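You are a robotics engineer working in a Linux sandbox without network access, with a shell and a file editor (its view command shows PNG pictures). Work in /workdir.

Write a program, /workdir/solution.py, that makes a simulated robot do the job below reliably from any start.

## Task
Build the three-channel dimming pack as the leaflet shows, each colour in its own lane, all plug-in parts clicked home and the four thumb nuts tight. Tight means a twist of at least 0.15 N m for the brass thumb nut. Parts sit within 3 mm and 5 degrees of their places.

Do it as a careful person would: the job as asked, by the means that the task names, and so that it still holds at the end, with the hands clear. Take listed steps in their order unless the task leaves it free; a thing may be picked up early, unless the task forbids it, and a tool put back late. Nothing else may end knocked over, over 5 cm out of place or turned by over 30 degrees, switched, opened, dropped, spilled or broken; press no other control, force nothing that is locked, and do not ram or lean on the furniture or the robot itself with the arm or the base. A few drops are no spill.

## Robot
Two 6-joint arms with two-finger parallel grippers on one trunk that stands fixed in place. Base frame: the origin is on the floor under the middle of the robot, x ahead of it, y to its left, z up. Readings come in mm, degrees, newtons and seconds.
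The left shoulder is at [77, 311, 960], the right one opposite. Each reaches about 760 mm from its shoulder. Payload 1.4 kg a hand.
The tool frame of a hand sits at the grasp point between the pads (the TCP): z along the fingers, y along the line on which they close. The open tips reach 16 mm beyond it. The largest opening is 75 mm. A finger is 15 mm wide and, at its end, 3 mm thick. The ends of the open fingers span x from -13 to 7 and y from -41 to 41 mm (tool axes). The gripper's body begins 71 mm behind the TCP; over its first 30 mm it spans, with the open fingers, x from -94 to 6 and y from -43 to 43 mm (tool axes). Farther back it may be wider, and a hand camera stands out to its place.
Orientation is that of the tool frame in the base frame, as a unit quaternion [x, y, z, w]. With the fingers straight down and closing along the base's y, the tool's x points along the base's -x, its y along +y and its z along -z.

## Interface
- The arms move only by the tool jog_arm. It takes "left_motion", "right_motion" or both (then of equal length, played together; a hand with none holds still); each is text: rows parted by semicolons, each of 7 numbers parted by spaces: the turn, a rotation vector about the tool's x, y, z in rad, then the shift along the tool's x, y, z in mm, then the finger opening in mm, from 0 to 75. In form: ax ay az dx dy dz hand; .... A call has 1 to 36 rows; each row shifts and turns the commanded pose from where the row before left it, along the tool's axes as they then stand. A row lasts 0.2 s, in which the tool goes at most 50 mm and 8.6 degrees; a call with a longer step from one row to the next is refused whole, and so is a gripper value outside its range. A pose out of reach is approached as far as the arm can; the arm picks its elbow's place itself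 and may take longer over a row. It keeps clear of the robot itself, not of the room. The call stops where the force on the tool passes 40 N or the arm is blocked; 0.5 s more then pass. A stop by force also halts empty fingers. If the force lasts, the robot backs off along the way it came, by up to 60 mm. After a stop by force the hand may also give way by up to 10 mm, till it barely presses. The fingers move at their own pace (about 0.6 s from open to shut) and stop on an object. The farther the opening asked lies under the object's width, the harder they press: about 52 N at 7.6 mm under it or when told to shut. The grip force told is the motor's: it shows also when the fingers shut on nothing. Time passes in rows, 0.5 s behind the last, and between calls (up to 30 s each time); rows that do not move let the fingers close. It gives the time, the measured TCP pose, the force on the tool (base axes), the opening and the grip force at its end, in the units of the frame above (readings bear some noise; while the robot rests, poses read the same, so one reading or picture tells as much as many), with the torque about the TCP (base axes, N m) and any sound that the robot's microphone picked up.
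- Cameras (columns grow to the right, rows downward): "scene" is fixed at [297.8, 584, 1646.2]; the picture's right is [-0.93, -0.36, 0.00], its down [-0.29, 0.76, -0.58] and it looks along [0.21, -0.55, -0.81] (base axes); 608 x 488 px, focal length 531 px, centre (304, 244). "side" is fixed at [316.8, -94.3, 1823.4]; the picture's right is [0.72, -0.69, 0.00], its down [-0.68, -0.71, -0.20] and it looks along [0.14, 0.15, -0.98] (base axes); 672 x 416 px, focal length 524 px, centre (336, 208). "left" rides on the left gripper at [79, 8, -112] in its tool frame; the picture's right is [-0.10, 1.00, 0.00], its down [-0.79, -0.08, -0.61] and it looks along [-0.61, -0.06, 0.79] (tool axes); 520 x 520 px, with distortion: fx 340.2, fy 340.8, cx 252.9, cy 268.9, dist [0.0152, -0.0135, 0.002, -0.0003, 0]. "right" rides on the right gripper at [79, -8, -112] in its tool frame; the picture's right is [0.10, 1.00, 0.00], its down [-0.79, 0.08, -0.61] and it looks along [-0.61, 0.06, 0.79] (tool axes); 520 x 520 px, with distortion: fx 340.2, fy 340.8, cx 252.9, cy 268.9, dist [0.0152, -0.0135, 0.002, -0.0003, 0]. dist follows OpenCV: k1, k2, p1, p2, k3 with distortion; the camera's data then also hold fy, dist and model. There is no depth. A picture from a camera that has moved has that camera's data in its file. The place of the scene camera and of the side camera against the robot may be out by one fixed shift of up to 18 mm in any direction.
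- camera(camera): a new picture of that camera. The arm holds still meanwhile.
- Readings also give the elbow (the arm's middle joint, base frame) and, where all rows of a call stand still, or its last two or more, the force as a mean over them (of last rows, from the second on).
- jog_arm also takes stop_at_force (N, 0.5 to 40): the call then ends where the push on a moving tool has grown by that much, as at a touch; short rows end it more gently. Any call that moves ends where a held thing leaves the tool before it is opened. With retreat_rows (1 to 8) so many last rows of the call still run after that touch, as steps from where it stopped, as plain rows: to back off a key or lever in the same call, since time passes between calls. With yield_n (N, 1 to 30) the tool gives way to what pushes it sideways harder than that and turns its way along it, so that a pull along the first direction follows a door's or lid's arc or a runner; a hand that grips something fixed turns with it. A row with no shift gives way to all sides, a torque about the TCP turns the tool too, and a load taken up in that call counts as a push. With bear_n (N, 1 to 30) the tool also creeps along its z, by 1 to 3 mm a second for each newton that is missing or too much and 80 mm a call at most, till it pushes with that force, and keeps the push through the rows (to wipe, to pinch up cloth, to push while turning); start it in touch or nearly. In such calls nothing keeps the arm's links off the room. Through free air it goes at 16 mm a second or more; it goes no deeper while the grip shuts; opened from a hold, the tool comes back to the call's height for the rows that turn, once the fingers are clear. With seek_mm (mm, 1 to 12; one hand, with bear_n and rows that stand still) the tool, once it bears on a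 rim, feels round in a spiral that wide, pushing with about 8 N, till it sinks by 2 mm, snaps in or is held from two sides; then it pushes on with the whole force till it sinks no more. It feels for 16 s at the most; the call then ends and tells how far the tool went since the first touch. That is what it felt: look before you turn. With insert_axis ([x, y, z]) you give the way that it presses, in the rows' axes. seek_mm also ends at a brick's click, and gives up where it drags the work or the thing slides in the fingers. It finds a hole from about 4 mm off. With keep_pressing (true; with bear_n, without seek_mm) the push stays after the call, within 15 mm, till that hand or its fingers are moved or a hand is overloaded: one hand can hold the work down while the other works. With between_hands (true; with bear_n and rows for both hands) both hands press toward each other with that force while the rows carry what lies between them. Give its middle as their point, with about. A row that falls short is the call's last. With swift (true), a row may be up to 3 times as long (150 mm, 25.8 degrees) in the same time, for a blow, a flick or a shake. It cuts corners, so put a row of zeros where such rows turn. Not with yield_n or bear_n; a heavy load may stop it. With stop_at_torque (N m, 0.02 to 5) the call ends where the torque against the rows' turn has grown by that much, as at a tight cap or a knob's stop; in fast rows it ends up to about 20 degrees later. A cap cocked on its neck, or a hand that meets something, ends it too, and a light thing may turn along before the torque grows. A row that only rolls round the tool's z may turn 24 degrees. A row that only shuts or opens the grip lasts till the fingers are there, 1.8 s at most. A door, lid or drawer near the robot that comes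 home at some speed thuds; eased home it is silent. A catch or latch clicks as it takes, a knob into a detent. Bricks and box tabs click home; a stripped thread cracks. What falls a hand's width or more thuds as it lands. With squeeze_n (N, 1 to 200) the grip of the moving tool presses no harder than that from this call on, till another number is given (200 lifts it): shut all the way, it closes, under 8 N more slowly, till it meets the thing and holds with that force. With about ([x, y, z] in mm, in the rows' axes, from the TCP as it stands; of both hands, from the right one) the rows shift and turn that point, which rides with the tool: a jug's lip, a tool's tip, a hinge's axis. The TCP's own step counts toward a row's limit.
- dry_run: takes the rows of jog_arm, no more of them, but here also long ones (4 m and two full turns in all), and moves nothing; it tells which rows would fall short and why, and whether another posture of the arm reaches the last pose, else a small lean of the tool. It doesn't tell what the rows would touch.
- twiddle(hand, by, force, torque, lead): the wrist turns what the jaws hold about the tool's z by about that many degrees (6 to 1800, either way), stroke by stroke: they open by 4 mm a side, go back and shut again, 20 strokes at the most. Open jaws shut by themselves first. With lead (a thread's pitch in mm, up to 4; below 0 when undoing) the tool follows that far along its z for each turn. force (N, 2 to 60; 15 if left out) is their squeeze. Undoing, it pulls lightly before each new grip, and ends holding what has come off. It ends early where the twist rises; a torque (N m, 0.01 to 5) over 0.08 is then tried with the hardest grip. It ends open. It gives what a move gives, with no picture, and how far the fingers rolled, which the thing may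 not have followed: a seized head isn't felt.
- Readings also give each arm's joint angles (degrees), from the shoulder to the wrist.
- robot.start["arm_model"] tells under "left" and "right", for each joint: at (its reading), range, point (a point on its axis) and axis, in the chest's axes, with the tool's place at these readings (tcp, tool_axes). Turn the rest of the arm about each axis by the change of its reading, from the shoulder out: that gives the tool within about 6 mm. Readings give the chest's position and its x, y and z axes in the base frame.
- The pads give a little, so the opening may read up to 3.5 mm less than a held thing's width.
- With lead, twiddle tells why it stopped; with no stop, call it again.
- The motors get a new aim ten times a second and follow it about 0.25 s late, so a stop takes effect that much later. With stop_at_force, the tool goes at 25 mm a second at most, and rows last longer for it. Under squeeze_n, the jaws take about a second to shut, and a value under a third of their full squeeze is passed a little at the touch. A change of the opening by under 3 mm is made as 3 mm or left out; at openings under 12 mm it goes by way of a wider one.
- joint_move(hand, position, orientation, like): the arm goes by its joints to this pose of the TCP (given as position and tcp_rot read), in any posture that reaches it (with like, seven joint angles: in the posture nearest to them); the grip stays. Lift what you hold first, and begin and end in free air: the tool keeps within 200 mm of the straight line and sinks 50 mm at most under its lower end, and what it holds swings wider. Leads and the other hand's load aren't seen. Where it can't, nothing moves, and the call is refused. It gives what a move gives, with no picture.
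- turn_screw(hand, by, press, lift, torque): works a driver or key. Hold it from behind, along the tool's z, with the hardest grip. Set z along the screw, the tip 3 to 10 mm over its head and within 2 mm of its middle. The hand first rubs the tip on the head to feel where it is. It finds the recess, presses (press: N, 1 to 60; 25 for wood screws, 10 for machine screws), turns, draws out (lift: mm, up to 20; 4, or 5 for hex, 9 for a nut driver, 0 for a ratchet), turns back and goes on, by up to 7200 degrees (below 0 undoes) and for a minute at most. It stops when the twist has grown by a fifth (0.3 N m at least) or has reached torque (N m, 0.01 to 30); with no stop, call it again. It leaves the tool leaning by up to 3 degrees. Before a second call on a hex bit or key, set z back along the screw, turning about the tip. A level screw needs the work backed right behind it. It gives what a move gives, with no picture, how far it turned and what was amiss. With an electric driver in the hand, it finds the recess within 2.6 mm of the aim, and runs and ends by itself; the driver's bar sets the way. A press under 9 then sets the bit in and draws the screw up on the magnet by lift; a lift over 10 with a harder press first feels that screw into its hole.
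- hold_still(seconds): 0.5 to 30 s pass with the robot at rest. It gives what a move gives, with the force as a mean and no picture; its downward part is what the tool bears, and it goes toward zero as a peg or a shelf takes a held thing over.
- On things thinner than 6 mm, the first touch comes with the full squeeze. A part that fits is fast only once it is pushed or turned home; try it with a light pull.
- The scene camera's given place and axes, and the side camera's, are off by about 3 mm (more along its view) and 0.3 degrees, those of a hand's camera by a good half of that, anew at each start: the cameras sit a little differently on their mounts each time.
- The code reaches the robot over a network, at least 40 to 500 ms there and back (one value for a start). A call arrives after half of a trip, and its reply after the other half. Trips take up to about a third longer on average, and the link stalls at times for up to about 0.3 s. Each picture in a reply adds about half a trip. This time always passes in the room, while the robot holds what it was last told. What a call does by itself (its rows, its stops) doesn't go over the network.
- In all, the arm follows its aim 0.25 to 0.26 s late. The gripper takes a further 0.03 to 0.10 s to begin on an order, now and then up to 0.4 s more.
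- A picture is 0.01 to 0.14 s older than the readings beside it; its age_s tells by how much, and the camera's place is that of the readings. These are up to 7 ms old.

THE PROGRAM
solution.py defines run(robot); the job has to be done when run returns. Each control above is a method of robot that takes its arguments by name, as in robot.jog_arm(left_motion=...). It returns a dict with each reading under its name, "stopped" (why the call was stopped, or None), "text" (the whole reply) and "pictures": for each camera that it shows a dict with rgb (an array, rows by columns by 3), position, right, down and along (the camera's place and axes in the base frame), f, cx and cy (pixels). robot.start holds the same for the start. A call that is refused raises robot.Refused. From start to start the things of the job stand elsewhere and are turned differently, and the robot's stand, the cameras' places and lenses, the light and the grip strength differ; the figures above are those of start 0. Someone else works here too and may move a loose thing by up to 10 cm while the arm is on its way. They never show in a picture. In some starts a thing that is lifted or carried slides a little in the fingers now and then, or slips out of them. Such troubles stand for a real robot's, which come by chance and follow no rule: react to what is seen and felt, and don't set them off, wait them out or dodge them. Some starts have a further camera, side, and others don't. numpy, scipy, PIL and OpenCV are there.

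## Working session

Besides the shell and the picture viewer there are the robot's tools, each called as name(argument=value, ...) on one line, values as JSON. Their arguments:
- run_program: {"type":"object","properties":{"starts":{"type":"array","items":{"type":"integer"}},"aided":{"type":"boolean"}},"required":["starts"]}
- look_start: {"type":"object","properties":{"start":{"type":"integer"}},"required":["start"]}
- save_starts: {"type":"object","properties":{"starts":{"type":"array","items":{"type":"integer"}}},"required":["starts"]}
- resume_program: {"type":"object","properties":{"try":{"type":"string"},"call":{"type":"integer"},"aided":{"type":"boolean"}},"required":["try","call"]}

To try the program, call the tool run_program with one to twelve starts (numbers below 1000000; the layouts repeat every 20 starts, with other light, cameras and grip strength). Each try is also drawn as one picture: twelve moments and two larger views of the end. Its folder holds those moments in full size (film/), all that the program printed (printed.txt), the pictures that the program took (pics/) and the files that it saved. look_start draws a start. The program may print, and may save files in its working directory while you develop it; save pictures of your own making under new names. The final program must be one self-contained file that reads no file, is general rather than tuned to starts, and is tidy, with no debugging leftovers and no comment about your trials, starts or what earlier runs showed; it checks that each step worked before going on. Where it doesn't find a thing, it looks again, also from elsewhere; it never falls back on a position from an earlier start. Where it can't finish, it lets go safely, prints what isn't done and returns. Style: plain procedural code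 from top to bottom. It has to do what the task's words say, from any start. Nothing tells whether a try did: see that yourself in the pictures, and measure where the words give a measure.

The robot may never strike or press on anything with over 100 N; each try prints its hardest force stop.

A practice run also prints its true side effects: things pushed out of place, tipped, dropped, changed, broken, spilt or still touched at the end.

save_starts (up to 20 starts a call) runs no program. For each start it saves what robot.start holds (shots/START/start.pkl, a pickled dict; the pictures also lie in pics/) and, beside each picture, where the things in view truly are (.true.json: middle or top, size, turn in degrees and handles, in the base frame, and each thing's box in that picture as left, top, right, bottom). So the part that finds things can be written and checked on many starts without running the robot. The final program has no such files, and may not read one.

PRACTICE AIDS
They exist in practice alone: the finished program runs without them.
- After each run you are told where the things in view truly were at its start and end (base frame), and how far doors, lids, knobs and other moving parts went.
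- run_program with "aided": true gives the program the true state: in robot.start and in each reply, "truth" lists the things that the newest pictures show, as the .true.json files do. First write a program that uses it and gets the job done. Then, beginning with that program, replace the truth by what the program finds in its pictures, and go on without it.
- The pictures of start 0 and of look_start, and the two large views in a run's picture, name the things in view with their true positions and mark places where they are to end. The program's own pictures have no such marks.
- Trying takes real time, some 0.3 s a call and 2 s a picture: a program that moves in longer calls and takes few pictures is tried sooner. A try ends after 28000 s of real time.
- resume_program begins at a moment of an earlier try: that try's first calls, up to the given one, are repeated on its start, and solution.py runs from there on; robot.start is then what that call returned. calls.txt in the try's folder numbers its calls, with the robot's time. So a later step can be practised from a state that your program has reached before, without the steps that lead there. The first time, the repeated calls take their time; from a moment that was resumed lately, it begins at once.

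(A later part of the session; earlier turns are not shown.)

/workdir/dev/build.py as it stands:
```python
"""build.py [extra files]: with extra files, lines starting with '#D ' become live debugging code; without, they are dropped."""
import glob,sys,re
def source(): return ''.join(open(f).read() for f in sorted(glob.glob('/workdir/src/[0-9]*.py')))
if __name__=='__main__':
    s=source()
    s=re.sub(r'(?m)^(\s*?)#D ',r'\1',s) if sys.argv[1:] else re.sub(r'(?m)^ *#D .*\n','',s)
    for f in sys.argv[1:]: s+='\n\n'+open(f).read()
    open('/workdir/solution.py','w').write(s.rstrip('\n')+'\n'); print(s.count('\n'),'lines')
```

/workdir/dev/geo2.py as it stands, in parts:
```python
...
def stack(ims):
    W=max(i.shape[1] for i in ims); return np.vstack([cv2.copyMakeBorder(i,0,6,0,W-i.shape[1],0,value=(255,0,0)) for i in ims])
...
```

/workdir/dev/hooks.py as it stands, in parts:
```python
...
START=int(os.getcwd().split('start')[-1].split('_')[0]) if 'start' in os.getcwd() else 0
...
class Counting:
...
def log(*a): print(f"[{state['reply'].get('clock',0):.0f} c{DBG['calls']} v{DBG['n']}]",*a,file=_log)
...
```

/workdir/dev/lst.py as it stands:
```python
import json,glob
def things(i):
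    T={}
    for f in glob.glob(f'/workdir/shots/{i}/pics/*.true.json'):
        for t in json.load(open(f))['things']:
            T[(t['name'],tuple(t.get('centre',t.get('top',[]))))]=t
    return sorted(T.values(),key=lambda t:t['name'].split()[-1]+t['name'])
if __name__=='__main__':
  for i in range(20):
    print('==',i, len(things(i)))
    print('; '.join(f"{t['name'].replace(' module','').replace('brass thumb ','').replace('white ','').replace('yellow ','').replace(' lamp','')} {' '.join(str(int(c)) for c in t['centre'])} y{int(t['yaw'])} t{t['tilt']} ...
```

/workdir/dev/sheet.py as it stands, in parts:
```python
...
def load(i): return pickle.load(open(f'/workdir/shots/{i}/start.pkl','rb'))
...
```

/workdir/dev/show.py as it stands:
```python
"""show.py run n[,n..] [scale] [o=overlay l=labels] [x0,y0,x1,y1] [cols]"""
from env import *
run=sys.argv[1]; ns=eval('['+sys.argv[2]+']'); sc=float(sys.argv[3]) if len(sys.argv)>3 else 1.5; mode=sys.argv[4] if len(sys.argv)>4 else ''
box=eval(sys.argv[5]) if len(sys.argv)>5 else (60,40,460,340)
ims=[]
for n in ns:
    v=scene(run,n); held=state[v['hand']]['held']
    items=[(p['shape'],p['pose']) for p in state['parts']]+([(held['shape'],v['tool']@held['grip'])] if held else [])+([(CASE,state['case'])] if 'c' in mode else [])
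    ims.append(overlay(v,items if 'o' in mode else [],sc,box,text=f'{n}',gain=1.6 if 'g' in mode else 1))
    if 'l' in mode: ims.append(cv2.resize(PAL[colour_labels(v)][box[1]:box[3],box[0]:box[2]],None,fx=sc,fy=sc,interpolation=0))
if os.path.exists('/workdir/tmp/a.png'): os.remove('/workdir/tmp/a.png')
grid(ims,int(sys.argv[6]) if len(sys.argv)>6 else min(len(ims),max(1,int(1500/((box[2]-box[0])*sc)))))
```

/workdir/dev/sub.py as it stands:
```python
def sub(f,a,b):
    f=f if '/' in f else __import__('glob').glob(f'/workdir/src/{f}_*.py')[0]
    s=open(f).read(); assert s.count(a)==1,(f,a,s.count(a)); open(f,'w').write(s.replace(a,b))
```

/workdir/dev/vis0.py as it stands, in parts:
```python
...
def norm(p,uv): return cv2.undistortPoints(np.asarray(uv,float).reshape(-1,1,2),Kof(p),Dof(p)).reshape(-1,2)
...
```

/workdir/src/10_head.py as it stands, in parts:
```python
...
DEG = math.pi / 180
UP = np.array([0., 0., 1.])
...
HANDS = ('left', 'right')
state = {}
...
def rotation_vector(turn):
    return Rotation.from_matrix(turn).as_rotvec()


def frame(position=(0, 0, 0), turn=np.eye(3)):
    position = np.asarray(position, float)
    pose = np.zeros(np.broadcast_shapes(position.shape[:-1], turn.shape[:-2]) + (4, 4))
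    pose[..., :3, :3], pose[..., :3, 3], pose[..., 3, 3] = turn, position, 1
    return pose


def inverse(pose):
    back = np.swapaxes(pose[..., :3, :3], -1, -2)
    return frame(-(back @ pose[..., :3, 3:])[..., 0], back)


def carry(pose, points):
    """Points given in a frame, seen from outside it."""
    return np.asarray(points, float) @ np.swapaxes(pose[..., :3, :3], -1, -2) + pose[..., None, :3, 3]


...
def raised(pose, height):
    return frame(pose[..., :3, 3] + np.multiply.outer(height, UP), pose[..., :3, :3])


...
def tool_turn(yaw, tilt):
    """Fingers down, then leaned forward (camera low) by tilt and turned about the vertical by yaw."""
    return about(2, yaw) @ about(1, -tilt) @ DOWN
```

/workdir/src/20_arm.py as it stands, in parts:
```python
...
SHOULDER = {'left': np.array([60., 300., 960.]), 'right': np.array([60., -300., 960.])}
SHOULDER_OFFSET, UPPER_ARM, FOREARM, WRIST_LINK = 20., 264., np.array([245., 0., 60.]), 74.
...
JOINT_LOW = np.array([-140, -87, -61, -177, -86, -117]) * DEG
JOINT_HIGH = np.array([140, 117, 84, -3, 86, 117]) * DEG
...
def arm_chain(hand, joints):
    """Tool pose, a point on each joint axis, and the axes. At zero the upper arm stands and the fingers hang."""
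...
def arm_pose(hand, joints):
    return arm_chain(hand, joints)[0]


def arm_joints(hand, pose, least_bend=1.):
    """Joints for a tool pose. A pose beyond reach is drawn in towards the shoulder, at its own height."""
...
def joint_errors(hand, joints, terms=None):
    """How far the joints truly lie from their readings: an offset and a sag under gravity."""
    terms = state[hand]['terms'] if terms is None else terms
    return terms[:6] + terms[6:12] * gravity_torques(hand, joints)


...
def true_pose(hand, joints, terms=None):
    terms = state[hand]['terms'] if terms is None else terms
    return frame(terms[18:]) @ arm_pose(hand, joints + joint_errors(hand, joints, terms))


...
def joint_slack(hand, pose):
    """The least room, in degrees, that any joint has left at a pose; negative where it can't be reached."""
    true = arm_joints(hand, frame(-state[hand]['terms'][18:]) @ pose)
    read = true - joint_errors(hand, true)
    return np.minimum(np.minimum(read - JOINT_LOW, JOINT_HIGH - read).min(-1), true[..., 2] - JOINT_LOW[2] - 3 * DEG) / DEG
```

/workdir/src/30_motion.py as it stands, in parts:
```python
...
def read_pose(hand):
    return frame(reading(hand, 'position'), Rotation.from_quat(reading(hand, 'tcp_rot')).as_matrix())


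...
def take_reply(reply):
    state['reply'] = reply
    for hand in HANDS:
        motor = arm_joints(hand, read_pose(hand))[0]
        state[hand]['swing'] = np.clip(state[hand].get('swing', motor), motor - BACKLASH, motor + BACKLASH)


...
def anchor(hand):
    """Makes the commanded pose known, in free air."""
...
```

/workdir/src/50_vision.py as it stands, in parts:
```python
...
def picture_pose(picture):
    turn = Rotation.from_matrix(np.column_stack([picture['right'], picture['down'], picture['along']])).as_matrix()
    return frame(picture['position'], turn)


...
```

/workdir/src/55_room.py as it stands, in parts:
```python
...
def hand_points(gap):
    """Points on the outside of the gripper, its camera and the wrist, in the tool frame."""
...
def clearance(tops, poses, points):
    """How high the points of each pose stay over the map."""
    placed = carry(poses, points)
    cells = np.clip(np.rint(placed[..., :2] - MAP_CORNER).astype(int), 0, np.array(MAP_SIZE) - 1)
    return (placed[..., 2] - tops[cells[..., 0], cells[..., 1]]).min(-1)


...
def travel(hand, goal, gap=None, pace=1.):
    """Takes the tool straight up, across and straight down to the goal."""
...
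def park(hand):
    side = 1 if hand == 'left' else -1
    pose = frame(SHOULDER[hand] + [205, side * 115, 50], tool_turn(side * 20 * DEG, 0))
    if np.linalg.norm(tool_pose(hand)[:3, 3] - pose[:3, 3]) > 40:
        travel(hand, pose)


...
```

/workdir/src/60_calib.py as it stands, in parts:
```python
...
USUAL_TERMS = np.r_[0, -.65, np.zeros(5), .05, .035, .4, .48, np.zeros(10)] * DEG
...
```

```bash
cd /workdir; cat > dev/x4.py <<'EOF'
def run(robot):
    robot=Counting(robot)
    state.clear()
    state.update(robot=robot, reply=robot.start, parts=[], numbers=np.r_[USUAL_TERMS, USUAL_TERMS, np.zeros(3)])
    for hand in HANDS:
        mount = inverse(read_pose(hand)) @ picture_pose(robot.start['pictures'][hand])
        state[hand] = dict(terms=USUAL_TERMS, droop=np.zeros(6), gap=75., mount=mount, sightings=[])
    take_reply(robot.start)
    for hand in HANDS:
        anchor(hand); park(hand)
    hand='right'
    rng=np.random.default_rng(START); out=[]
    travel(hand,frame([380,-250,900],tool_turn(0.,0.)))
    t0=time.time()
    while len(out)<260 and time.time()-t0<400:
        T=frame([rng.uniform(120,400),rng.uniform(-560,120),rng.uniform(745,900)],tool_turn(rng.uniform(-150,150)*DEG,rng.uniform(-35,60)*DEG))
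        if joint_slack(hand,T)<2: continue
        q=arm_joints(hand,T); top=raised(T,90.)
        if joint_slack(hand,top)<0: continue
        qs=np.vstack([np.linspace(state[hand]['aim'],arm_joints(hand,top),7),arm_joints(hand,raised(T,np.linspace(80,0,9)))])
        poses=arm_pose(hand,qs); steps=inverse(poses[:-1])@poses[1:]
        rows=[' '.join(f'{value:.5f}' for value in (*rotation_vector(s[:3,:3]),*s[:3,3],40)) for s in steps]
        try: r=robot.dry_run(right_motion='; '.join(rows))
        except robot.Refused as e: log('refused',e); continue
        out.append((qs,r['text']))
        if len(out)<6: log(T[:3,3],r['text'])
    pickle.dump(out,open('dry.pkl','wb'))
EOF
python3 dev/build.py dev/hooks.py dev/x4.py
```

```text
1496 lines
```

run_program(starts=[13])

```text
start 13: the program ran to its end; ended at 40 s after 265 calls; force stops 0; side effects: none; picture: runs/026_start13/film.png
truly, at the start (base frame, mm): black face plate middle [426.0, -403.0, 778.0], turned -90.0 degrees; white outlet module middle [459.0, 173.0, 767.0], turned -90.0 degrees; white outlet module middle [459.0, 103.0, 767.0], turned -90.0 degrees; white outlet module middle [459.0, 33.0, 767.0], turned -90.0 degrees; yellow fuse middle [355.0, 227.0, 757.0], turned 40.0 degrees; yellow fuse middle [383.0, 140.0, 757.0], turned -10.0 degrees; yellow fuse middle [411.0, 55.0, 757.0], turned 158.0 degrees; red dimmer module middle [317.0, 127.0, 766.0], turned -148.0 degrees; green dimmer module middle [245.0, -95.0, 766.0], turned 173.0 degrees; blue dimmer module middle [235.0, 223.0, 766.0], turned 164.0 degrees; brass thumb nut middle [225.0, -147.0, 757.0], turned 123.0 degrees; brass thumb nut middle [277.0, -15.0, 757.0], turned -13.0 degrees; brass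 thumb nut middle [216.0, 63.0, 757.0], turned 56.0 degrees; brass thumb nut middle [199.0, 114.0, 757.0], turned 140.0 degrees; red lamp lens middle [277.0, -414.0, 758.0], turned 116.0 degrees; green lamp lens middle [315.0, -377.0, 758.0], turned 141.0 degrees
truly, at the end (base frame, mm): black face plate middle [426.0, -403.0, 778.0], turned -90.0 degrees; white outlet module middle [459.0, 173.0, 767.0], turned -90.0 degrees; white outlet module middle [459.0, 103.0, 767.0], turned -90.0 degrees; white outlet module middle [459.0, 33.0, 767.0], turned -90.0 degrees; yellow fuse middle [355.0, 227.0, 757.0], turned 40.0 degrees; yellow fuse middle [383.0, 140.0, 757.0], turned -10.0 degrees; yellow fuse middle [411.0, 55.0, 757.0], turned 158.0 degrees; red dimmer module middle [317.0, 127.0, 766.0], turned -148.0 degrees; green dimmer module middle [245.0, -95.0, 766.0], turned 173.0 degrees; blue dimmer module middle [235.0, 223.0, 766.0], turned 164.0 degrees; brass thumb nut middle [225.0, -147.0, 757.0], turned 123.0 degrees; brass thumb nut middle [277.0, -15.0, 757.0], turned -13.0 degrees; brass thumb nut middle [216.0, 63.0, 757.0], turned 56.0 degrees; brass thumb nut middle [199.0, 114.0, 757.0], turned 140.0 degrees; red lamp lens middle [277.0, -414.0, 758.0], turned 116.0 degrees; green lamp lens middle [315.0, -377.0, 758.0], turned 141.0 degrees
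```

```bash
cd /workdir; cut -c1-600 runs/026_start13/log.txt; python3 - <<'EOF'
import pickle,re,collections
o=pickle.load(open('/workdir/runs/026_start13/dry.pkl','rb'))
c=collections.Counter(re.sub(r'[-\d.]+','#',t)[:260] for q,t in o)
for k,v in c.most_common(12): print(v,k)
EOF
```

```text
[8 c6 v0] [362.14  21.61 870.71] every row is in reach
[8 c7 v0] [200.16  -6.71 757.77] right hand would fall short: row 7, 8, 9, 10, 11, 12, 13, 14, 15 (row 7: the arm would meet the robot's body; short by 6.0 mm and 0.0 degrees; no clear posture reaches the last pose from here)
[8 c8 v0] [ 234.45 -207.93  763.14] every row is in reach
[8 c9 v0] [189.52 -31.85 896.78] every row is in reach
[8 c10 v0] [ 182.47 -185.84  856.96] right hand would fall short: row 13, 14, 15 (row 13: the arm would meet the robot's body; short by 10.0 mm and 0.0 degrees; no clear posture reaches the last pose from here; it does with the tool turned by [-13.0, 7.0, -3.0] degrees about the base axes)
192 every row is in reach
9 right hand would fall short: row #, #, #, #, #, #, #, #, #, # (row #: the arm would meet the robot's body; short by # mm and # degrees; no clear posture reaches the last pose from here)
6 right hand would fall short: row #, #, #, #, # (row #: the arm would meet the robot's body; short by # mm and # degrees; no clear posture reaches the last pose from here; it does with the tool turned by [#, #, #] degrees about the base axes)
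5 right hand would fall short: row #, #, #, #, #, #, #, #, #, #, # (row #: the arm would meet the robot's body; short by # mm and # degrees; no clear posture reaches the last pose from here)
5 right hand would fall short: row #, #, #, #, # (row #: the arm would meet the robot's body; short by # mm and # degrees; no clear posture reaches the last pose from here)
4 right hand would fall short: row #, #, #, #, #, #, # (row #: the arm would meet the robot's body; short by # mm and # degrees; no clear posture reaches the last pose from here)
3 right hand would fall short: row #, #, #, #, #, #, #, #, # (row #: the arm would meet the robot's body; short by # mm and # degrees; no clear posture reaches the last pose from here)
3 right hand would fall short: row #, #, # (row #: the arm would meet the robot's body; short by # mm and # degrees; no clear posture reaches the last pose from here; it does with the tool turned by [#, #, #] degrees about the base axes)
3 right hand would fall short: row #, #, #, #, #, #, #, #, #, # (row #: the arm would meet the robot's body; short by # mm and # degrees; no clear posture reaches the last pose from here; it does with the tool turned by [#, #, #] degrees about the base axes)
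3 right hand would fall short: row #, #, #, # (row #: the arm would meet the robot's body; short by # mm and # degrees; no clear posture reaches the last pose from here)
3 right hand would fall short: row #, # (row #: the arm would meet the robot's body; short by # mm and # degrees; no clear posture reaches the last pose from here)
3 right hand would fall short: row #, #, #, #, #, # (row #: the arm would meet the robot's body; short by # mm and # degrees; no clear posture reaches the last pose from here; it does with the tool turned by [#, #, #] degrees about the base axes)
```

```bash
cd /workdir/dev; cat > t23.py <<'EOF'
from env import *
import re
o=pickle.load(open('/workdir/runs/026_start13/dry.pkl','rb'))
Q=[];Y=[];W=[]
for qs,t in o:
    m=re.search(r'\(row (\d+): ([^;]*); short by ([\d.]+)',t)
    k=int(m.group(1)) if m else 99
    for i in range(1,len(qs)):
        if i<k: Q.append(qs[i]);Y.append(0);W.append(('',0))
        elif i==k: Q.append(qs[i]);Y.append(1);W.append((m.group(2),float(m.group(3))))
Q=np.array(Q);Y=np.array(Y)
import collections; print(collections.Counter(w[0] for w in W))
pose,pts,ax=arm_chain('right',Q)
hp=hand_points(40)
for i in np.flatnonzero(Y):
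    P=carry(pose[i],hp); j=P[:,0].argmin()
    print(W[i][0][:28],W[i][1],'q',(Q[i]/DEG).round(),'tcp',pose[i,:3,3].round(),'kn',pts[i,3].round(),'c',pts[i,4].round(),'minx',P[j].round(),hp[j].round())
pickle.dump((Q,Y),open('/workdir/tmp/dry.pkl','wb'))
EOF
python3 t23.py | head -45
```

```text
Counter({'': 3452, "the arm would meet the robot's body": 68})
the arm would meet the robot 6.0 q [  79.   23.   24.  -41.  -42. -100.] tcp [200.  -7. 838.] kn [ 126.   27. 1063.] c [124.  19. 990.] minx [  39.   47. 1021.] [   1.    0. -250.]
the arm would meet the robot 10.0 q [ 44. -27.  58. -46.  -8. -27.] tcp [ 182. -186.  877.] kn [ 162. -201. 1120.] c [ 176. -188. 1049.] minx [  48. -203.  959.] [ 104.   20. -118.]
the arm would meet the robot 8.0 q [  60.    0.   58. -101.  -34.  -31.] tcp [289. -52. 860.] kn [ 161. -125. 1049.] c [186. -81. 995.] minx [  96. -106. 1009.] [   1.    0. -250.]
the arm would meet the robot 11.0 q [-20. -26.  37.  -3.  -4.  29.] tcp [ 129. -362.  979.] kn [ 207. -354. 1210.] c [ 197. -351. 1136.] minx [  42. -356. 1112.] [ 104.   20. -118.]
the arm would meet the robot 5.0 q [ 41.  -7.  47. -40.   1. -48.] tcp [ 175. -155.  870.] kn [ 221. -161. 1110.] c [ 221. -161. 1036.] minx [  71. -162.  990.] [ 104.  -20. -118.]
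the arm would meet the robot 4.0 q [-28. -37.  56. -22.  30. -96.] tcp [ 230. -252.  954.] kn [ 161. -353. 1149.] c [ 164. -355. 1075.] minx [  98. -386. 1136.] [ -67.  -39. -250.]
the arm would meet the robot 10.0 q [ -2. -27.  50. -29.  -2. -18.] tcp [ 194. -296.  912.] kn [ 210. -304. 1156.] c [ 218. -305. 1082.] minx [  77. -277. 1018.] [ 104.  -20. -118.]
the arm would meet the robot 15.0 q [ -4. -26.  50. -26.   0.  12.] tcp [ 179. -316.  911.] kn [ 213. -310. 1153.] c [ 216. -310. 1079.] minx [  69. -313. 1025.] [ 104.   20. -118.]
the arm would meet the robot 7.0 q [ 39.  -8.  65. -84. -28. -43.] tcp [ 286. -184.  827.] kn [ 191. -193. 1050.] c [ 217. -172.  984.] minx [ 130. -176.  854.] [ 104.  -20. -118.]
the arm would meet the robot 5.0 q [-35. -10.  45. -24.  -1.   3.] tcp [ 153. -372.  900.] kn [ 232. -422. 1126.] c [ 219. -413. 1054.] minx [  77. -348. 1037.] [ 104.  -20. -118.]
the arm would meet the robot 11.0 q [ 39.   8.  44. -27.  -4.   9.] tcp [ 159. -245.  868.] kn [ 258. -141. 1066.] c [ 233. -161.  999.] minx [ 116. -263. 1019.] [ 104.   20. -118.]
the arm would meet the robot 11.0 q [ 77.  -8.  49. -43.   1.  33.] tcp [ 121. -130.  865.] kn [ 108.  -98. 1107.] c [ 108.  -95. 1033.] minx [ 44. -57. 937.] [-98.  48. -68.]
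the arm would meet the robot 10.0 q [-20. -30.  74. -71. -29. -45.] tcp [ 214. -413.  838.] kn [ 161. -336. 1062.] c [ 191. -347.  995.] minx [ 132. -294. 1047.] [ -21.  -39. -250.]
the arm would meet the robot 16.0 q [ 22.  -9.  55. -44.  25. -72.] tcp [ 178. -137.  878.] kn [ 238. -230. 1085.] c [ 235. -231. 1011.] minx [ 124. -122. 1026.] [ 104.  -20. -118.]
the arm would meet the robot 34.0 q [ 33. -10.  54. -42.  13. -79.] tcp [ 163. -138.  867.] kn [ 222. -195. 1092.] c [ 219. -197. 1018.] minx [  98.  -98. 1006.] [ 104.  -20. -118.]
the arm would meet the robot 9.0 q [-56. -21.  58. -26.  27. 111.] tcp [ 165. -388.  869.] kn [ 148. -431. 1109.] c [ 141. -420. 1036.] minx [  61. -494.  923.] [ 104.   20. -118.]
the arm would meet the robot 10.0 q [  73.   43.   -7.  -28.  -41. -102.] tcp [254.  69. 831.] kn [ 187.  114. 1058.] c [184. 104. 985.] minx [ 101.  101. 1032.] [ -21.  -39. -250.]
the arm would meet the robot 4.0 q [ 44. -43.  54. -51.  -7.  -8.] tcp [ 226. -161.  956.] kn [ 127. -236. 1166.] c [ 162. -202. 1110.] minx [  80. -208. 1158.] [ -21.   39. -250.]
the arm would meet the robot 42.0 q [-31. -51.  55. -11. -15. -61.] tcp [ 121. -344.  925.] kn [ 113. -332. 1170.] c [ 122. -337. 1097.] minx [  69. -415. 1019.] [-98. -48. -68.]
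the arm would meet the robot 5.0 q [ 34.  10.  51. -51.  -5.  31.] tcp [ 216. -241.  808.] kn [ 256. -168. 1037.] c [ 247. -174.  964.] minx [ 164. -306.  943.] [ 104.   20. -118.]
the arm would meet the robot 6.0 q [ -10.    9.   61.  -61.  -59. -101.] tcp [ 212. -450.  814.] kn [ 257. -336. 1010.] c [ 246. -334.  937.] minx [ 169. -429.  933.] [-98. -48. -68.]
the arm would meet the robot 8.0 q [-20. -43.  55. -40. -17. -28.] tcp [ 213. -386.  935.] kn [ 145. -331. 1163.] c [ 179. -343. 1098.] minx [ 104. -278.  976.] [ 104.  -20. -118.]
the arm would meet the robot 8.0 q [-43.   8.  50. -51. -25.  74.] tcp [ 133. -515.  843.] kn [ 235. -461. 1047.] c [ 228. -455.  973.] minx [  87. -521.  995.] [ 104.   20. -118.]
the arm would meet the robot 16.0 q [ 24. -10.  52. -38.  10. -65.] tcp [ 178. -172.  871.] kn [ 240. -219. 1100.] c [ 235. -221. 1026.] minx [ 104. -136. 1007.] [ 104.  -20. -118.]
the arm would meet the robot 39.0 q [-30. -31.  53. -30.  -0.  -3.] tcp [ 167. -360.  904.] kn [ 177. -367. 1148.] c [ 185. -372. 1074.] minx [  56. -313. 1007.] [ 104.  -20. -118.]
the arm would meet the robot 5.0 q [ 50. -17.  54. -29. -22. -92.] tcp [ 169. -201.  872.] kn [ 171. -165. 1115.] c [ 165. -172. 1041.] minx [  55. -117.  944.] [ 104.  -20. -118.]
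the arm would meet the robot 8.0 q [ 65.   7.  47. -90.  -3.  -5.] tcp [213.  12. 838.] kn [ 164.  -80. 1059.] c [182. -41. 999.] minx [ 114.  -79. 1053.] [ -21.   39. -250.]
the arm would meet the robot 10.0 q [ 68.  29.  16. -42. -42. -95.] tcp [268.  -3. 833.] kn [ 197.   36. 1059.] c [196.  32. 986.] minx [ 113.   29. 1032.] [ -21.  -39. -250.]
the arm would meet the robot 13.0 q [ 60.   4.  45. -17.  -7.  11.] tcp [ 127. -243.  900.] kn [ 183.  -88. 1079.] c [ 164. -122. 1017.] minx [  89. -202.  963.] [ 10.  48. -68.]
the arm would meet the robot 5.0 q [ 55.   2.  39. -37.   2. -31.] tcp [ 153. -119.  873.] kn [ 206.  -93. 1109.] c [ 203.  -97. 1036.] minx [  58. -140.  997.] [ 104.   20. -118.]
the arm would meet the robot 20.0 q [-65. -19.  55. -42.  15.  66.] tcp [ 138. -459.  871.] kn [ 130. -451. 1116.] c [ 133. -459. 1043.] minx [   5. -442.  955.] [ 104.   20. -118.]
the arm would meet the robot 16.0 q [ 68.  25.  12. -44.   9.  41.] tcp [196.  32. 855.] kn [ 194.   36. 1100.] c [ 197.   45. 1027.] minx [125.  95. 942.] [-98.  48. -68.]
the arm would meet the robot 65.0 q [ 83.  46. -21. -13.  -6.  27.] tcp [144.  63. 871.] kn [ 118.  154. 1095.] c [ 116.  139. 1023.] minx [ 58. 158. 946.] [ -98.   48. -100.]
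the arm would meet the robot 6.0 q [ 60.  22.  32. -76. -46. -62.] tcp [324. -23. 829.] kn [ 214.  -29. 1040.] c [228.  -5. 971.] minx [136.  11. 991.] [   1.    0. -250.]
the arm would meet the robot 10.0 q [-46. -28.  55. -18.  31. -73.] tcp [ 216. -288.  946.] kn [ 158. -402. 1137.] c [ 150. -394. 1064.] minx [  83. -427. 1123.] [ -67.  -39. -250.]
the arm would meet the robot 8.0 q [ 88.   9.  36. -73. -27. -40.] tcp [125.  55. 868.] kn [  72.  -24. 1091.] c [  73.   11. 1026.] minx [ -5. -30. 897.] [ 104.   20. -118.]
the arm would meet the robot 38.0 q [  57.   -5.   69. -116.  -10.   -8.] tcp [253. -44. 847.] kn [ 146. -166. 1028.] c [ 177. -117.  983.] minx [  93. -145. 1016.] [ -21.   39. -250.]
the arm would meet the robot 13.0 q [ 20. -37.  68. -47.  30.  59.] tcp [ 181. -202.  864.] kn [ 155. -265. 1098.] c [ 175. -257. 1027.] minx [ 126. -260.  941.] [  10.   48. -100.]
the arm would meet the robot 6.0 q [  60.   28.   22.  -42.  -30. -105.] tcp [263. -39. 808.] kn [ 233.    2. 1047.] c [228.  -7. 973.] minx [139.  47. 856.] [ 104.  -20. -118.]
the arm would meet the robot 8.0 q [-18. -21.  63. -43.  25.  90.] tcp [ 211. -316.  842.] kn [ 201. -346. 1085.] c [ 201. -346. 1011.] minx [ 147. -387. 1078.] [ -21.   39. -250.]
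the arm would meet the robot 5.0 q [-54.  16.  50. -66.   1. -59.] tcp [ 221. -457.  774.] kn [ 203. -500. 1013.] c [ 203. -500.  939.] minx [ 137. -529.  872.] [ -98.  -48. -100.]
the arm would meet the robot 5.0 q [ 64.  19.  22. -43.  -3. -59.] tcp [174.  -6. 850.] kn [ 206.   -5. 1093.] c [ 207.   -3. 1019.] minx [ 61.   5. 962.] [ 104.   20. -118.]
the arm would meet the robot 10.0 q [  71.   46.  -15.  -17.  -52. -109.] tcp [292.  55. 858.] kn [ 205.  127. 1064.] c [199. 109. 993.] minx [ 110.  116. 1025.] [ -21.  -39. -250.]
the arm would meet the robot 5.0 q [ 86.  38.   1. -15. -18.  36.] tcp [155. -16. 872.] kn [  86.  109. 1064.] c [ 84.  80. 996.] minx [  17.  106. 1058.] [ -66.   39. -250.]
```

View /workdir/runs/025_start13/film/11_56s.png

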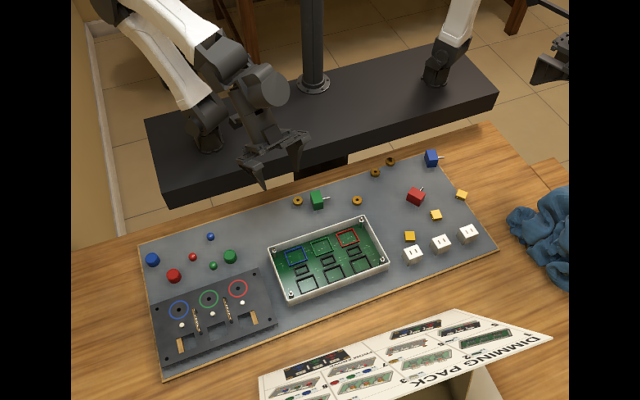

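```bash
cd /workdir/dev; cat > t24.py <<'EOF'
from env import *
from scipy.optimize import differential_evolution
Q,Y=pickle.load(open('/workdir/tmp/dry.pkl','rb'))
pose,pts,ax=arm_chain('right',Q)
keep=(pose[:,0,3]<345)|(Y>0); 
hp=hand_points(40)
HP=np.array([[0,24,14],[0,-24,14],[-98,48,-68],[-98,-48,-68],[-98,48,-100],[-98,-48,-100],[10,48,-68],[10,-48,-68],[90,0,-100],[104,20,-118],[104,-20,-118]],float)
Q,Y,pose,pts=Q[keep],Y[keep],pose[keep],pts[keep]
P=carry(pose,HP); Wp=np.stack([pts[:,3],pts[:,4],carry(pose,[[-44,0,-110]])[:,0]],1)
def seg(P,a,b):
    d=(b-a)[:,None]; t=np.clip(((P-a[:,None])*d).sum(-1)/(d*d).sum(-1),0,1); return np.linalg.norm(P-a[:,None]-t[...,None]*d,axis=-1)
dU=seg(P,pts[:,1],pts[:,2]).min(1); dUw=seg(Wp[:,2:],pts[:,1],pts[:,2]).min(1)
A=np.concatenate([P,Wp],1); isw=np.r_[np.zeros(len(HP)),np.ones(3)]
def feats(x):
    X0,Y0,Z0,Z1,rw,xm,rm,rs,ru=x
    lo=np.array([-200,-Y0,Z0]); hi=np.array([X0,Y0,Z1]); e=np.maximum(lo-A,A-hi)
    bar=(np.linalg.norm(np.maximum(e,0),axis=-1)+np.minimum(e.max(-1),0)-rw*isw).min(1)
    mast=(np.hypot(A[...,0]-xm,A[...,1])-rw*isw).min(1)-rm
    sh=(np.linalg.norm(np.stack([A[...,0]-60,A[...,1]+300,np.maximum(np.maximum(A[...,2]-960,890-A[...,2]),0)],-1),axis=-1)-rw*isw).min(1)-rs
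    return np.stack([bar,mast,sh,dU-ru],1)
def loss(x):
    d=feats(x).min(1); return (np.log1p(np.exp(np.clip(np.where(Y,d,-d)/3,-30,8)))*np.where(Y,6,1)).sum()
r=differential_evolution(loss,[(100,260),(350,520),(600,880),(880,1000),(30,110),(-60,100),(20,200),(20,120),(20,100)],maxiter=60,popsize=8,seed=1)
print(r.x,r.fun); F=feats(r.x); d=F.min(1)
print('fail d',np.sort(d[Y>0]).round()); print('pass d',np.sort(d[Y==0])[:40].round()); print(np.bincount(F[Y>0].argmin(1)))
for i in np.flatnonzero((Y>0)&(d>10)): print(F[i].round(),(Q[i]/DEG).round(),pose[i,:3,3].round(),pts[i,4].round())
EOF
time python3 t24.py
```

```text
[165.83 442.65 654.03 880.    68.98 -60.    25.49  71.81  37.51] 529.634405523552
fail d [-39. -39. -39. -34. -33. -33. -32. -32. -32. -30. -30. -30. -29. -26. -25. -24. -24. -24. -23. -23. -23. -22. -22. -22. -22. -21. -21. -20. -20. -20. -19. -19. -18. -16. -15. -15. -15. -13. -13.
 -12. -12. -11. -10.  -9.  -8.  -8.  -8.  -7.  -6.  -5.  -5.  -5.  -4.  -4.  -3.  -2.  -2.  -1.  -1.  -1.   2.   2.   3.   5.   6.   7.   7.   9.]
pass d [-28. -24. -22. -22. -21. -21. -20. -20. -20. -19. -19. -19. -18. -18. -17. -17. -16. -16. -15. -15. -15. -15. -15. -15. -14. -14. -14. -14. -14. -14. -13. -13. -13. -13. -13. -12. -12. -12. -12.
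 -12.]
[53  0 12  3]
real	0m13.495s
user	0m13.645s
sys	0m1.570s
```

```bash
cd /workdir/dev; cat > t24.py <<'EOF'
from env import *
from scipy.optimize import differential_evolution
Q,Y=pickle.load(open('/workdir/tmp/dry.pkl','rb'))
pose,pts,ax=arm_chain('right',Q)
keep=(pose[:,0,3]<335)|(Y>0); 
Q,Y,pose,pts=Q[keep],Y[keep],pose[keep],pts[keep]
def seg(P,a,b):
    d=(b-a)[:,None]; t=np.clip(((P-a[:,None])*d).sum(-1)/(d*d).sum(-1),0,1); return np.linalg.norm(P-a[:,None]-t[...,None]*d,axis=-1)
def feats(x,full=False):
    X0,Y0,Z0,Z1,rs,ru,rf,rb,rc,cx,cz,rw,bz,zs=x
    HP=np.array([[0,22,8],[0,-22,8],[-44,0,-50],[-44,0,bz],[cx,0,cz],[-44,0,-166]],float); R=np.array([rf,rf,rb*0+35,rb,rc,rw])
    A=carry(pose,HP)
    lo=np.array([-200,-Y0,Z0]); hi=np.array([X0,Y0,Z1]); e=np.maximum(lo-A,A-hi)
    bar=(np.linalg.norm(np.maximum(e,0),axis=-1)+np.minimum(e.max(-1),0)-R)
    sh=(np.linalg.norm(np.stack([A[...,0]-60,A[...,1]+300,np.maximum(np.maximum(A[...,2]-zs,890-A[...,2]),0)],-1),axis=-1)-R)-rs
    up=seg(A,pts[:,1],pts[:,2])-R-ru
    F=np.stack([bar,sh,up],1)
    return F if full else F.min((1,2))
def loss(x):
    d=feats(x); return (np.log1p(np.exp(np.clip(np.where(Y,d,-d)/3,-30,6)))*np.where(Y,4,1)).sum()
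r=differential_evolution(loss,[(100,220),(380,480),(700,880),(850,930),(20,120),(10,100),(0,40),(30,100),(10,70),(50,110),(-150,-90),(30,110),(-130,-70),(920,1020)],maxiter=250,popsize=8,seed=1,tol=1e-3)
print(r.x,r.fun); F=feats(r.x,True); d=F.min((1,2))
print('fail d',np.sort(d[Y>0]).round()); print('pass d',np.sort(d[Y==0])[:40].round()); print(np.bincount(F[Y>0].reshape(-1,18).argmin(1),minlength=18).reshape(3,6))
for i in np.flatnonzero((Y>0)&(d>6)|(Y==0)&(d<-10)): print(Y[i],d[i].round(),np.unravel_index(F[i].argmin(),(3,6)),(Q[i]/DEG).round(),pose[i,:3,3].round(),pts[i,4].round())
EOF
time python3 t24.py
```

```text
[ 169.72  439.91  846.83  863.04   86.45   48.89    6.8    64.72   13.67   80.7  -119.13   66.99  -83.23  929.49] 149.53826218302146
fail d [-34. -30. -22. -19. -17. -16. -15. -14. -14. -13. -13. -13. -12. -12. -12. -11. -11. -10. -10. -10. -10. -10.  -9.  -9.  -8.  -8.  -8.  -8.  -8.  -8.  -8.  -7.  -7.  -7.  -7.  -7.  -7.  -7.  -7.
  -6.  -6.  -6.  -6.  -6.  -5.  -5.  -5.  -5.  -5.  -4.  -3.  -3.  -3.  -3.  -2.  -2.  -2.  -2.  -1.  -1.  -0.  -0.   1.   1.   2.   3.   8.  11.]
pass d [-10. -10.  -9.  -7.  -5.  -5.  -4.  -4.  -4.  -4.  -4.  -3.  -3.  -3.  -3.  -2.  -2.  -2.  -2.  -2.  -2.  -2.  -1.  -1.  -1.  -1.  -1.  -1.  -1.  -0.  -0.  -0.  -0.  -0.   0.   0.   0.   0.   0.
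   0.]
[[22  6  0  4 15  0]
 [ 3  1  0  6  3  4]
 [ 0  0  0  0  4  0]]
1 8.0 (np.int64(0), np.int64(3)) [ 34.  10.  51. -51.  -5.  31.] [ 216. -241.  808.] [ 247. -174.  964.]
1 11.0 (np.int64(0), np.int64(4)) [ 65.   7.  47. -90.  -3.  -5.] [213.  12. 838.] [182. -41. 999.]
real	1m19.910s
user	1m16.747s
sys	0m8.133s
```

```bash
cd /workdir; python3 - <<'EOF'
import sys; sys.path.insert(0,'dev')
from sub import sub
sub('20','''def joint_slack(hand, pose):
    """The least room, in degrees, that any joint has left at a pose; negative where it can't be reached."""
    true = arm_joints(hand, frame(-state[hand]['terms'][18:]) @ pose)
    read = true - joint_errors(hand, true)
    return np.minimum(np.minimum(read - JOINT_LOW, JOINT_HIGH - read).min(-1), true[..., 2] - JOINT_LOW[2] - 3 * DEG) / DEG
''','''def body_room(hand, joints):
    """How far the hand stays from the bar that carries the arms, from its own shoulder and from its upper arm."""
    pose, points, _ = arm_chain(hand, joints)
    balls, shoulder, upper = carry(pose, HAND_BALLS[:, :3]), points[..., 1:2, :], points[..., 2:3, :] - points[..., 1:2, :]
    beyond = np.stack([balls[..., 0], np.abs(balls[..., 1]), balls[..., 2]], -1) - BAR_CORNER
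    bar = np.linalg.norm(np.maximum(beyond, 0), axis=-1) + np.minimum(beyond.max(-1), 0)
    base = np.linalg.norm(balls - SHOULDER[hand] + 40 * UP, axis=-1) - 92
    share = np.clip(((balls - shoulder) * upper).sum(-1, keepdims=True) / UPPER_ARM ** 2, 0, 1)
    arm = np.linalg.norm(balls - shoulder - share * upper, axis=-1) - 50
    return (np.minimum(np.minimum(bar, base), arm) - HAND_BALLS[:, 3]).min(-1)


def joint_slack(hand, pose):
    """The least room, in degrees, that any joint has left at a pose; negative where it can't be reached."""
    true = arm_joints(hand, frame(-state[hand]['terms'][18:]) @ pose)
    read = true - joint_errors(hand, true)
    slack = np.minimum(np.minimum(read - JOINT_LOW, JOINT_HIGH - read).min(-1), true[..., 2] - JOINT_LOW[2] - 3 * DEG)
    return np.minimum(slack / DEG, body_room(hand, read) / 3)
''')
sub('20','''LINK_WEIGHTS = np.array([12., 9., 4.5, 4., 7.])
''','''LINK_WEIGHTS = np.array([12., 9., 4.5, 4., 7.])
BAR_CORNER = np.array([170., 440., 866.])
HAND_BALLS = np.array([[0, 24, 8, 8], [0, -24, 8, 8], [-44, 0, -83, 66], [81, 0, -119, 16], [-44, 0, -166, 67]], float)
''')
sub('55','''        if clearance(tops, true_pose(hand, across[2:-2]), points).min() > 8:
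''','''        if min(clearance(tops, true_pose(hand, across[2:-2]), points).min(), body_room(hand, across[2:-2]).min()) > 8:
''')
sub('55','''    order = order[joint_slack(hand, poses[order]) > 4][:200]
''','''    order = order[joint_slack(hand, poses[order]) > 5][:200]
''')
EOF
cd dev; python3 - <<'EOF'
from env import *
Q,Y=pickle.load(open('/workdir/tmp/dry.pkl','rb'))
d=body_room('right',Q); print(np.sort(d[Y>0])[-10:],np.sort(d[Y==0])[:10])
EOF
cd ..; python3 dev/build.py dev/hooks.py dev/x3.py
```

```text
[-4.98 -4.71 -4.62 -3.47 -3.26 -1.68 -0.24  1.3   5.23  5.99] [-13.72 -13.72 -13.72 -11.87 -11.15  -8.92  -8.39  -7.88  -7.69  -7.68]
1526 lines
```

run_program(starts=[13])

```text
start 13: the program crashed; ended at 389 s after 259 calls; force stops 0; side effects: pack module blue is still touched; picture: runs/027_start13/film.png
truly, at the start (base frame, mm): black face plate middle [426.0, -403.0, 778.0], turned -90.0 degrees; white outlet module middle [459.0, 173.0, 767.0], turned -90.0 degrees; white outlet module middle [459.0, 103.0, 767.0], turned -90.0 degrees; white outlet module middle [459.0, 33.0, 767.0], turned -90.0 degrees; yellow fuse middle [355.0, 227.0, 757.0], turned 40.0 degrees; yellow fuse middle [383.0, 140.0, 757.0], turned -10.0 degrees; yellow fuse middle [411.0, 55.0, 757.0], turned 158.0 degrees; red dimmer module middle [317.0, 127.0, 766.0], turned -148.0 degrees; green dimmer module middle [245.0, -95.0, 766.0], turned 173.0 degrees; blue dimmer module middle [235.0, 223.0, 766.0], turned 164.0 degrees; brass thumb nut middle [225.0, -147.0, 757.0], turned 123.0 degrees; brass thumb nut middle [277.0, -15.0, 757.0], turned -13.0 degrees; brass thumb nut middle [216.0, 63.0, 757.0], turned 56.0 degrees; brass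 thumb nut middle [199.0, 114.0, 757.0], turned 140.0 degrees; red lamp lens middle [277.0, -414.0, 758.0], turned 116.0 degrees; green lamp lens middle [315.0, -377.0, 758.0], turned 141.0 degrees
truly, at the end (base frame, mm): black face plate middle [426.0, -403.0, 778.0], turned -90.0 degrees; white outlet module middle [459.0, 173.0, 767.0], turned -90.0 degrees; white outlet module middle [436.0, -203.0, 777.0], turned -90.0 degrees; white outlet module middle [459.0, 33.0, 767.0], turned -90.0 degrees; yellow fuse middle [400.0, -199.0, 775.0], turned 90.0 degrees; yellow fuse middle [383.0, 140.0, 757.0], turned -10.0 degrees; yellow fuse middle [411.0, 55.0, 757.0], turned 158.0 degrees; red dimmer module middle [287.0, 41.0, 766.0], turned -147.0 degrees; green dimmer module middle [245.0, -95.0, 766.0], turned 173.0 degrees; blue dimmer module middle [363.0, -203.0, 788.0], turned 90.0 degrees; brass thumb nut middle [225.0, -147.0, 757.0], turned 123.0 degrees; brass thumb nut middle [277.0, -15.0, 757.0], turned -13.0 degrees; brass thumb nut middle [216.0, 63.0, 757.0], turned 56.0 degrees; brass thumb nut middle [199.0, 114.0, 757.0], turned 140.0 degrees; red lamp lens middle [277.0, -414.0, 758.0], turned 116.0 degrees; green lamp lens middle [315.0, -377.0, 758.0], turned 141.0 degrees
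Traceback (most recent call last):
  File "solution.py", line 1525, in run
    if 'seat' in plan: insert_test(plan); checkpoint('inserted'); break
                       ~~~~~~~~~~~^^^^^^
  File "solution.py", line 1502, in insert_test
    ok=play(hand,np.vstack([up,up[-1:],dn])); log('rows',len(up),len(dn),state['reply']['text'].split('1.0]]')[-1]); see(f'{F}N')
                                                                                                                     ~~~^^^^^^^^^
  File "solution.py", line 1490, in see
    v=look(hand); s=see_case(v)@seat
                    ~~~~~~~~^^^
  File "solution.py", line 1406, in see_case
    raise Trouble('the case could not be made out')
<run_path>.Trouble: the case could not be made out
```

```bash
cd /workdir; grep -v "refit\|creep\|case match" runs/027_start13/log.txt | cut -c1-260 | sed -n '20,200p'
```

```text
[130 c93 v44] blue lens [-159.1 -224.9   -2.1] tilt 0 score 1.01 lead 0.18 marks 0.00
[130 c93 v44] yellow nut [-201.1  253.4   -4.3] tilt 2 score 0.43 lead 0.55 marks 0.97
[130 c93 v44] yellow nut [-174.3  -10.1   -4.6] tilt 3 score 0.58 lead 0.54 marks 0.75
[130 c93 v44] CK 93 surveyed
[148 c99 v47] examined white outlet [ 58.1 246.2   6.1] tilt 0 score 0.88 lead 0.15 marks 0.98
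[148 c99 v47] plan right 28.0 1.5 t28 y90 -> t28 y90 True
[162 c106 v48]     shut 27.2 for 28.0 53.5
[168 c111 v50]     line_up miss [ 0.37  1.1   0.37  0.27 -0.21  0.07] off [-0.77 -1.12  2.78  0.47  0.2  -0.23]
[170 c113 v51]     line_up miss [-0.53  0.68  0.3  -0.47  0.26  0.47] off [ 0.52 -0.48 -0.26  0.23 -0.28 -0.46]
[170 c113 v51] CK 113 hover
[173 c115 v52] SEEN down [ 0.16 -0.63  6.82 -0.14  0.07 -0.15] F [-2.8, -0.8, 7.7]
[177 c117 v53] SEEN yaw [ 0.06 -0.74  4.85  0.22  0.   -0.57] F [-1.8, -0.9, 6.2]
[179 c118 v53] rows 2 2 
[179 c119 v54] SEEN 7N [ 0.1  -0.77  4.84  0.23  0.12 -0.59] F [1.1, -0.1, 0.9]
[181 c120 v54] rows 3 2 
[181 c121 v55] SEEN 12N [ 0.09 -0.65  4.77  0.3   0.14 -0.6 ] F [-5.0, -0.6, 1.9]
[184 c122 v55] rows 3 3 
[184 c123 v56] SEEN 17N [ 0.09 -0.68  4.65  0.3   0.12 -0.51] F [3.2, -0.1, 0.5]
[184 c124 v56]   !! jog_arm None ['heard: snap']
[186 c124 v56] rows 4 3 
heard: snap
[186 c125 v57] SEEN 22N [ 0.05 -0.65  1.1   0.12  0.14 -0.48] F [0.8, 0.3, 0.2]
[189 c126 v57] rows 5 4 
[189 c127 v58] SEEN 27N [ 0.03 -0.6   1.09  0.04  0.03 -0.44] F [-1.3, 0.4, -1.0]
[192 c128 v58] rows 5 4 
[192 c129 v59] SEEN 32N [-0.04 -0.59  1.05  0.11 -0.08 -0.41] F [-3.1, 0.0, 0.8]
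[196 c130 v59] rows 6 5 
[196 c131 v60] SEEN 37N [-0.01 -0.68  1.09  0.07 -0.07 -0.33] F [6.7, 1.7, -1.4]
[200 c134 v60] CK 134 inserted
[213 c141 v63] examined yellow fuse [-45.6 370.7  -5. ] tilt 90 score 0.74 lead 0.14 marks 0.00
[213 c141 v63] plan left 24.0 0.4 t-2 y-50 -> t-2 y40 False
[226 c150 v64]     shut 23.2 for 24.0 53.7
[235 c157 v66] CK 157 staged
[251 c165 v70] examined yellow fuse [-66.7 323.5  -5.7] tilt 90 score 0.85 lead 0.23 marks 0.59
[251 c165 v70] plan left 24.0 -0.0 t-30 y38 -> t54 y40 False
[265 c174 v71]     shut 23.2 for 24.0 53.4
[275 c181 v73] CK 181 staged
[286 c187 v76] examined yellow fuse [-40.6 210.5  -0.9] tilt 0 score 0.98 lead 0.15 marks 0.98
[286 c187 v76] plan right 12.0 0.9 t-0 y131 -> t-0 y90 True
[302 c197 v77]     shut 11.2 for 12.0 53.7
[308 c202 v79]     line_up miss [-0.23  0.86  0.45  0.15 -0.04  0.09] off [ 0.25 -1.96  2.58  0.13 -0.05  0.12]
[311 c204 v80]     line_up miss [-0.93 -0.25  1.14  0.03 -0.11 -0.11] off [ 1.47 -4.56  4.11 -6.09  0.12  0.21]
[311 c204 v80] CK 204 hover
[314 c206 v81] SEEN down [-1.08  4.56 10.93  2.86 -0.27  0.23] F [-2.5, -0.4, 9.4]
[318 c208 v82] SEEN yaw [-0.5   5.68  8.46  6.56 -0.35 -0.33] F [-2.9, -0.4, 12.2]
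[320 c209 v82] rows 2 2 
[320 c210 v83] SEEN 7N [-0.52  5.99  8.1   6.51 -0.27 -0.31] F [-1.9, -1.6, 2.4]
[322 c211 v83] rows 2 2 
[322 c212 v84] SEEN 12N [-0.55  5.85  8.29  6.57 -0.08 -0.29] F [2.2, 0.9, 1.4]
[324 c213 v84] rows 3 3 
[324 c214 v85] SEEN 17N [-0.54  5.87  8.15  6.69 -0.04 -0.22] F [-0.6, -1.0, 3.6]
[326 c215 v85] rows 3 3 
[326 c216 v86] SEEN 22N [-0.34  6.03  7.99  6.59 -0.13 -0.27] F [-0.9, -1.1, 1.9]
[329 c217 v86] rows 4 3 
[329 c218 v87] SEEN 27N [-0.31  5.83  8.38  6.51 -0.3  -0.12] F [0.1, 0.8, 0.2]
[332 c219 v87] rows 4 4 
[332 c220 v88] SEEN 32N [-0.3   5.97  8.1   6.58 -0.12 -0.12] F [-4.4, -1.4, 3.2]
[334 c221 v88] rows 5 4 
[334 c222 v89] SEEN 37N [-0.35  6.03  7.82  6.86 -0.02 -0.06] F [-3.5, -1.6, 2.7]
[339 c225 v89] CK 225 inserted
[352 c232 v92] examined blue dimmer [-167.6  353.     4.6] tilt 90 score 0.52 lead 0.37 marks 0.87
[352 c232 v92] plan left 36.0 0.5 t-34 y73 -> t56 y0 True
[365 c242 v93]     shut 35.2 for 36.0 53.6
[373 c247 v95]     line_up miss [ 2.15  0.94  1.21  0.3  -0.12  0.36] off [ 1.16  0.09  0.2  -0.62 -0.24 -0.15]
[376 c249 v96]     line_up miss [-0.91 -1.6   1.09 -0.55 -0.17 -0.22] off [ 3.23  1.28 -1.26  0.53  0.1  -0.01]
[378 c251 v97]     line_up miss [-2.66 -1.67  0.07  0.03  0.07 -0.19] off [ 3.39  1.86 -0.28  0.06 -0.09  0.04]
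[381 c253 v98]     line_up miss [-2.2  -0.33 -0.68  0.14  0.1   0.06] off [ 0.88 -0.35  0.58 -0.34  1.3   0.03]
[383 c255 v99]     line_up miss [-1.34 -0.7  -1.22  0.02 -0.12 -0.19] off [-2.45  0.32  0.66  0.03  2.08  0.1 ]
[383 c255 v99] CK 255 hover
[386 c257 v100] SEEN down [ 4.15 -2.84  5.14  0.26 -6.09  1.8 ] F [-1.4, 4.5, 2.0]
[389 c258 v100] rows 3 3 
```

```bash
cd /workdir; grep -n "" runs/027_start13/log.txt | sed -n '/c197 v77/,/c208 v82/p' | cut -c1-200; cd dev; python3 show.py 27 78,79,80,81,82,89 1.8 oc "130,60,390,300" 3
```

```text
100:[302 c197 v77]     shut 11.2 for 12.0 53.7
101:[304 c199 v78]     refit fuse misfit 0.39 match 0.71 0.71 n 46 col 1.00 [ 0.49  0.08  1.29  0.38 -0.04  0.06]
102:[308 c202 v79]     refit fuse misfit 0.42 match 0.70 0.74 n 46 col 1.00 [-0.04 -0.19  0.26  0.03 -0.11  0.03]
103:[308 c202 v79]     case match 0.81 n 497 [ 0.12  0.83 -0.04 -0.25 -0.02 -0.18]
104:[308 c202 v79]     line_up miss [-0.23  0.86  0.45  0.15 -0.04  0.09] off [ 0.25 -1.96  2.58  0.13 -0.05  0.12]
105:[311 c204 v80]     refit fuse misfit 0.45 match 0.69 0.69 n 51 col 1.00 [ 0.53 -4.81  5.26 -6.08 -0.03  0.09]
106:[311 c204 v80]     case match 0.81 n 479 [ 0.    0.01 -0.04 -0.28 -0.08 -0.04]
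107:[311 c204 v80]     line_up miss [-0.93 -0.25  1.14  0.03 -0.11 -0.11] off [ 1.47 -4.56  4.11 -6.09  0.12  0.21]
108:[311 c204 v80] CK 204 hover
109:[314 c206 v81]     case match 0.79 n 535 [-0.29  0.47 -0.5  -0.08 -0.05  0.08]
110:[314 c206 v81]     refit fuse misfit 0.47 match 0.63 0.70 n 45 col 1.00 [-0.4   3.32 -0.79  3.28  0.1   0.03]
111:[314 c206 v81] SEEN down [-1.08  4.56 10.93  2.86 -0.27  0.23] F [-2.5, -0.4, 9.4]
112:[318 c208 v82]     case match 0.80 n 534 [-0.58  0.51 -0.88 -0.09  0.07  0.09]
```

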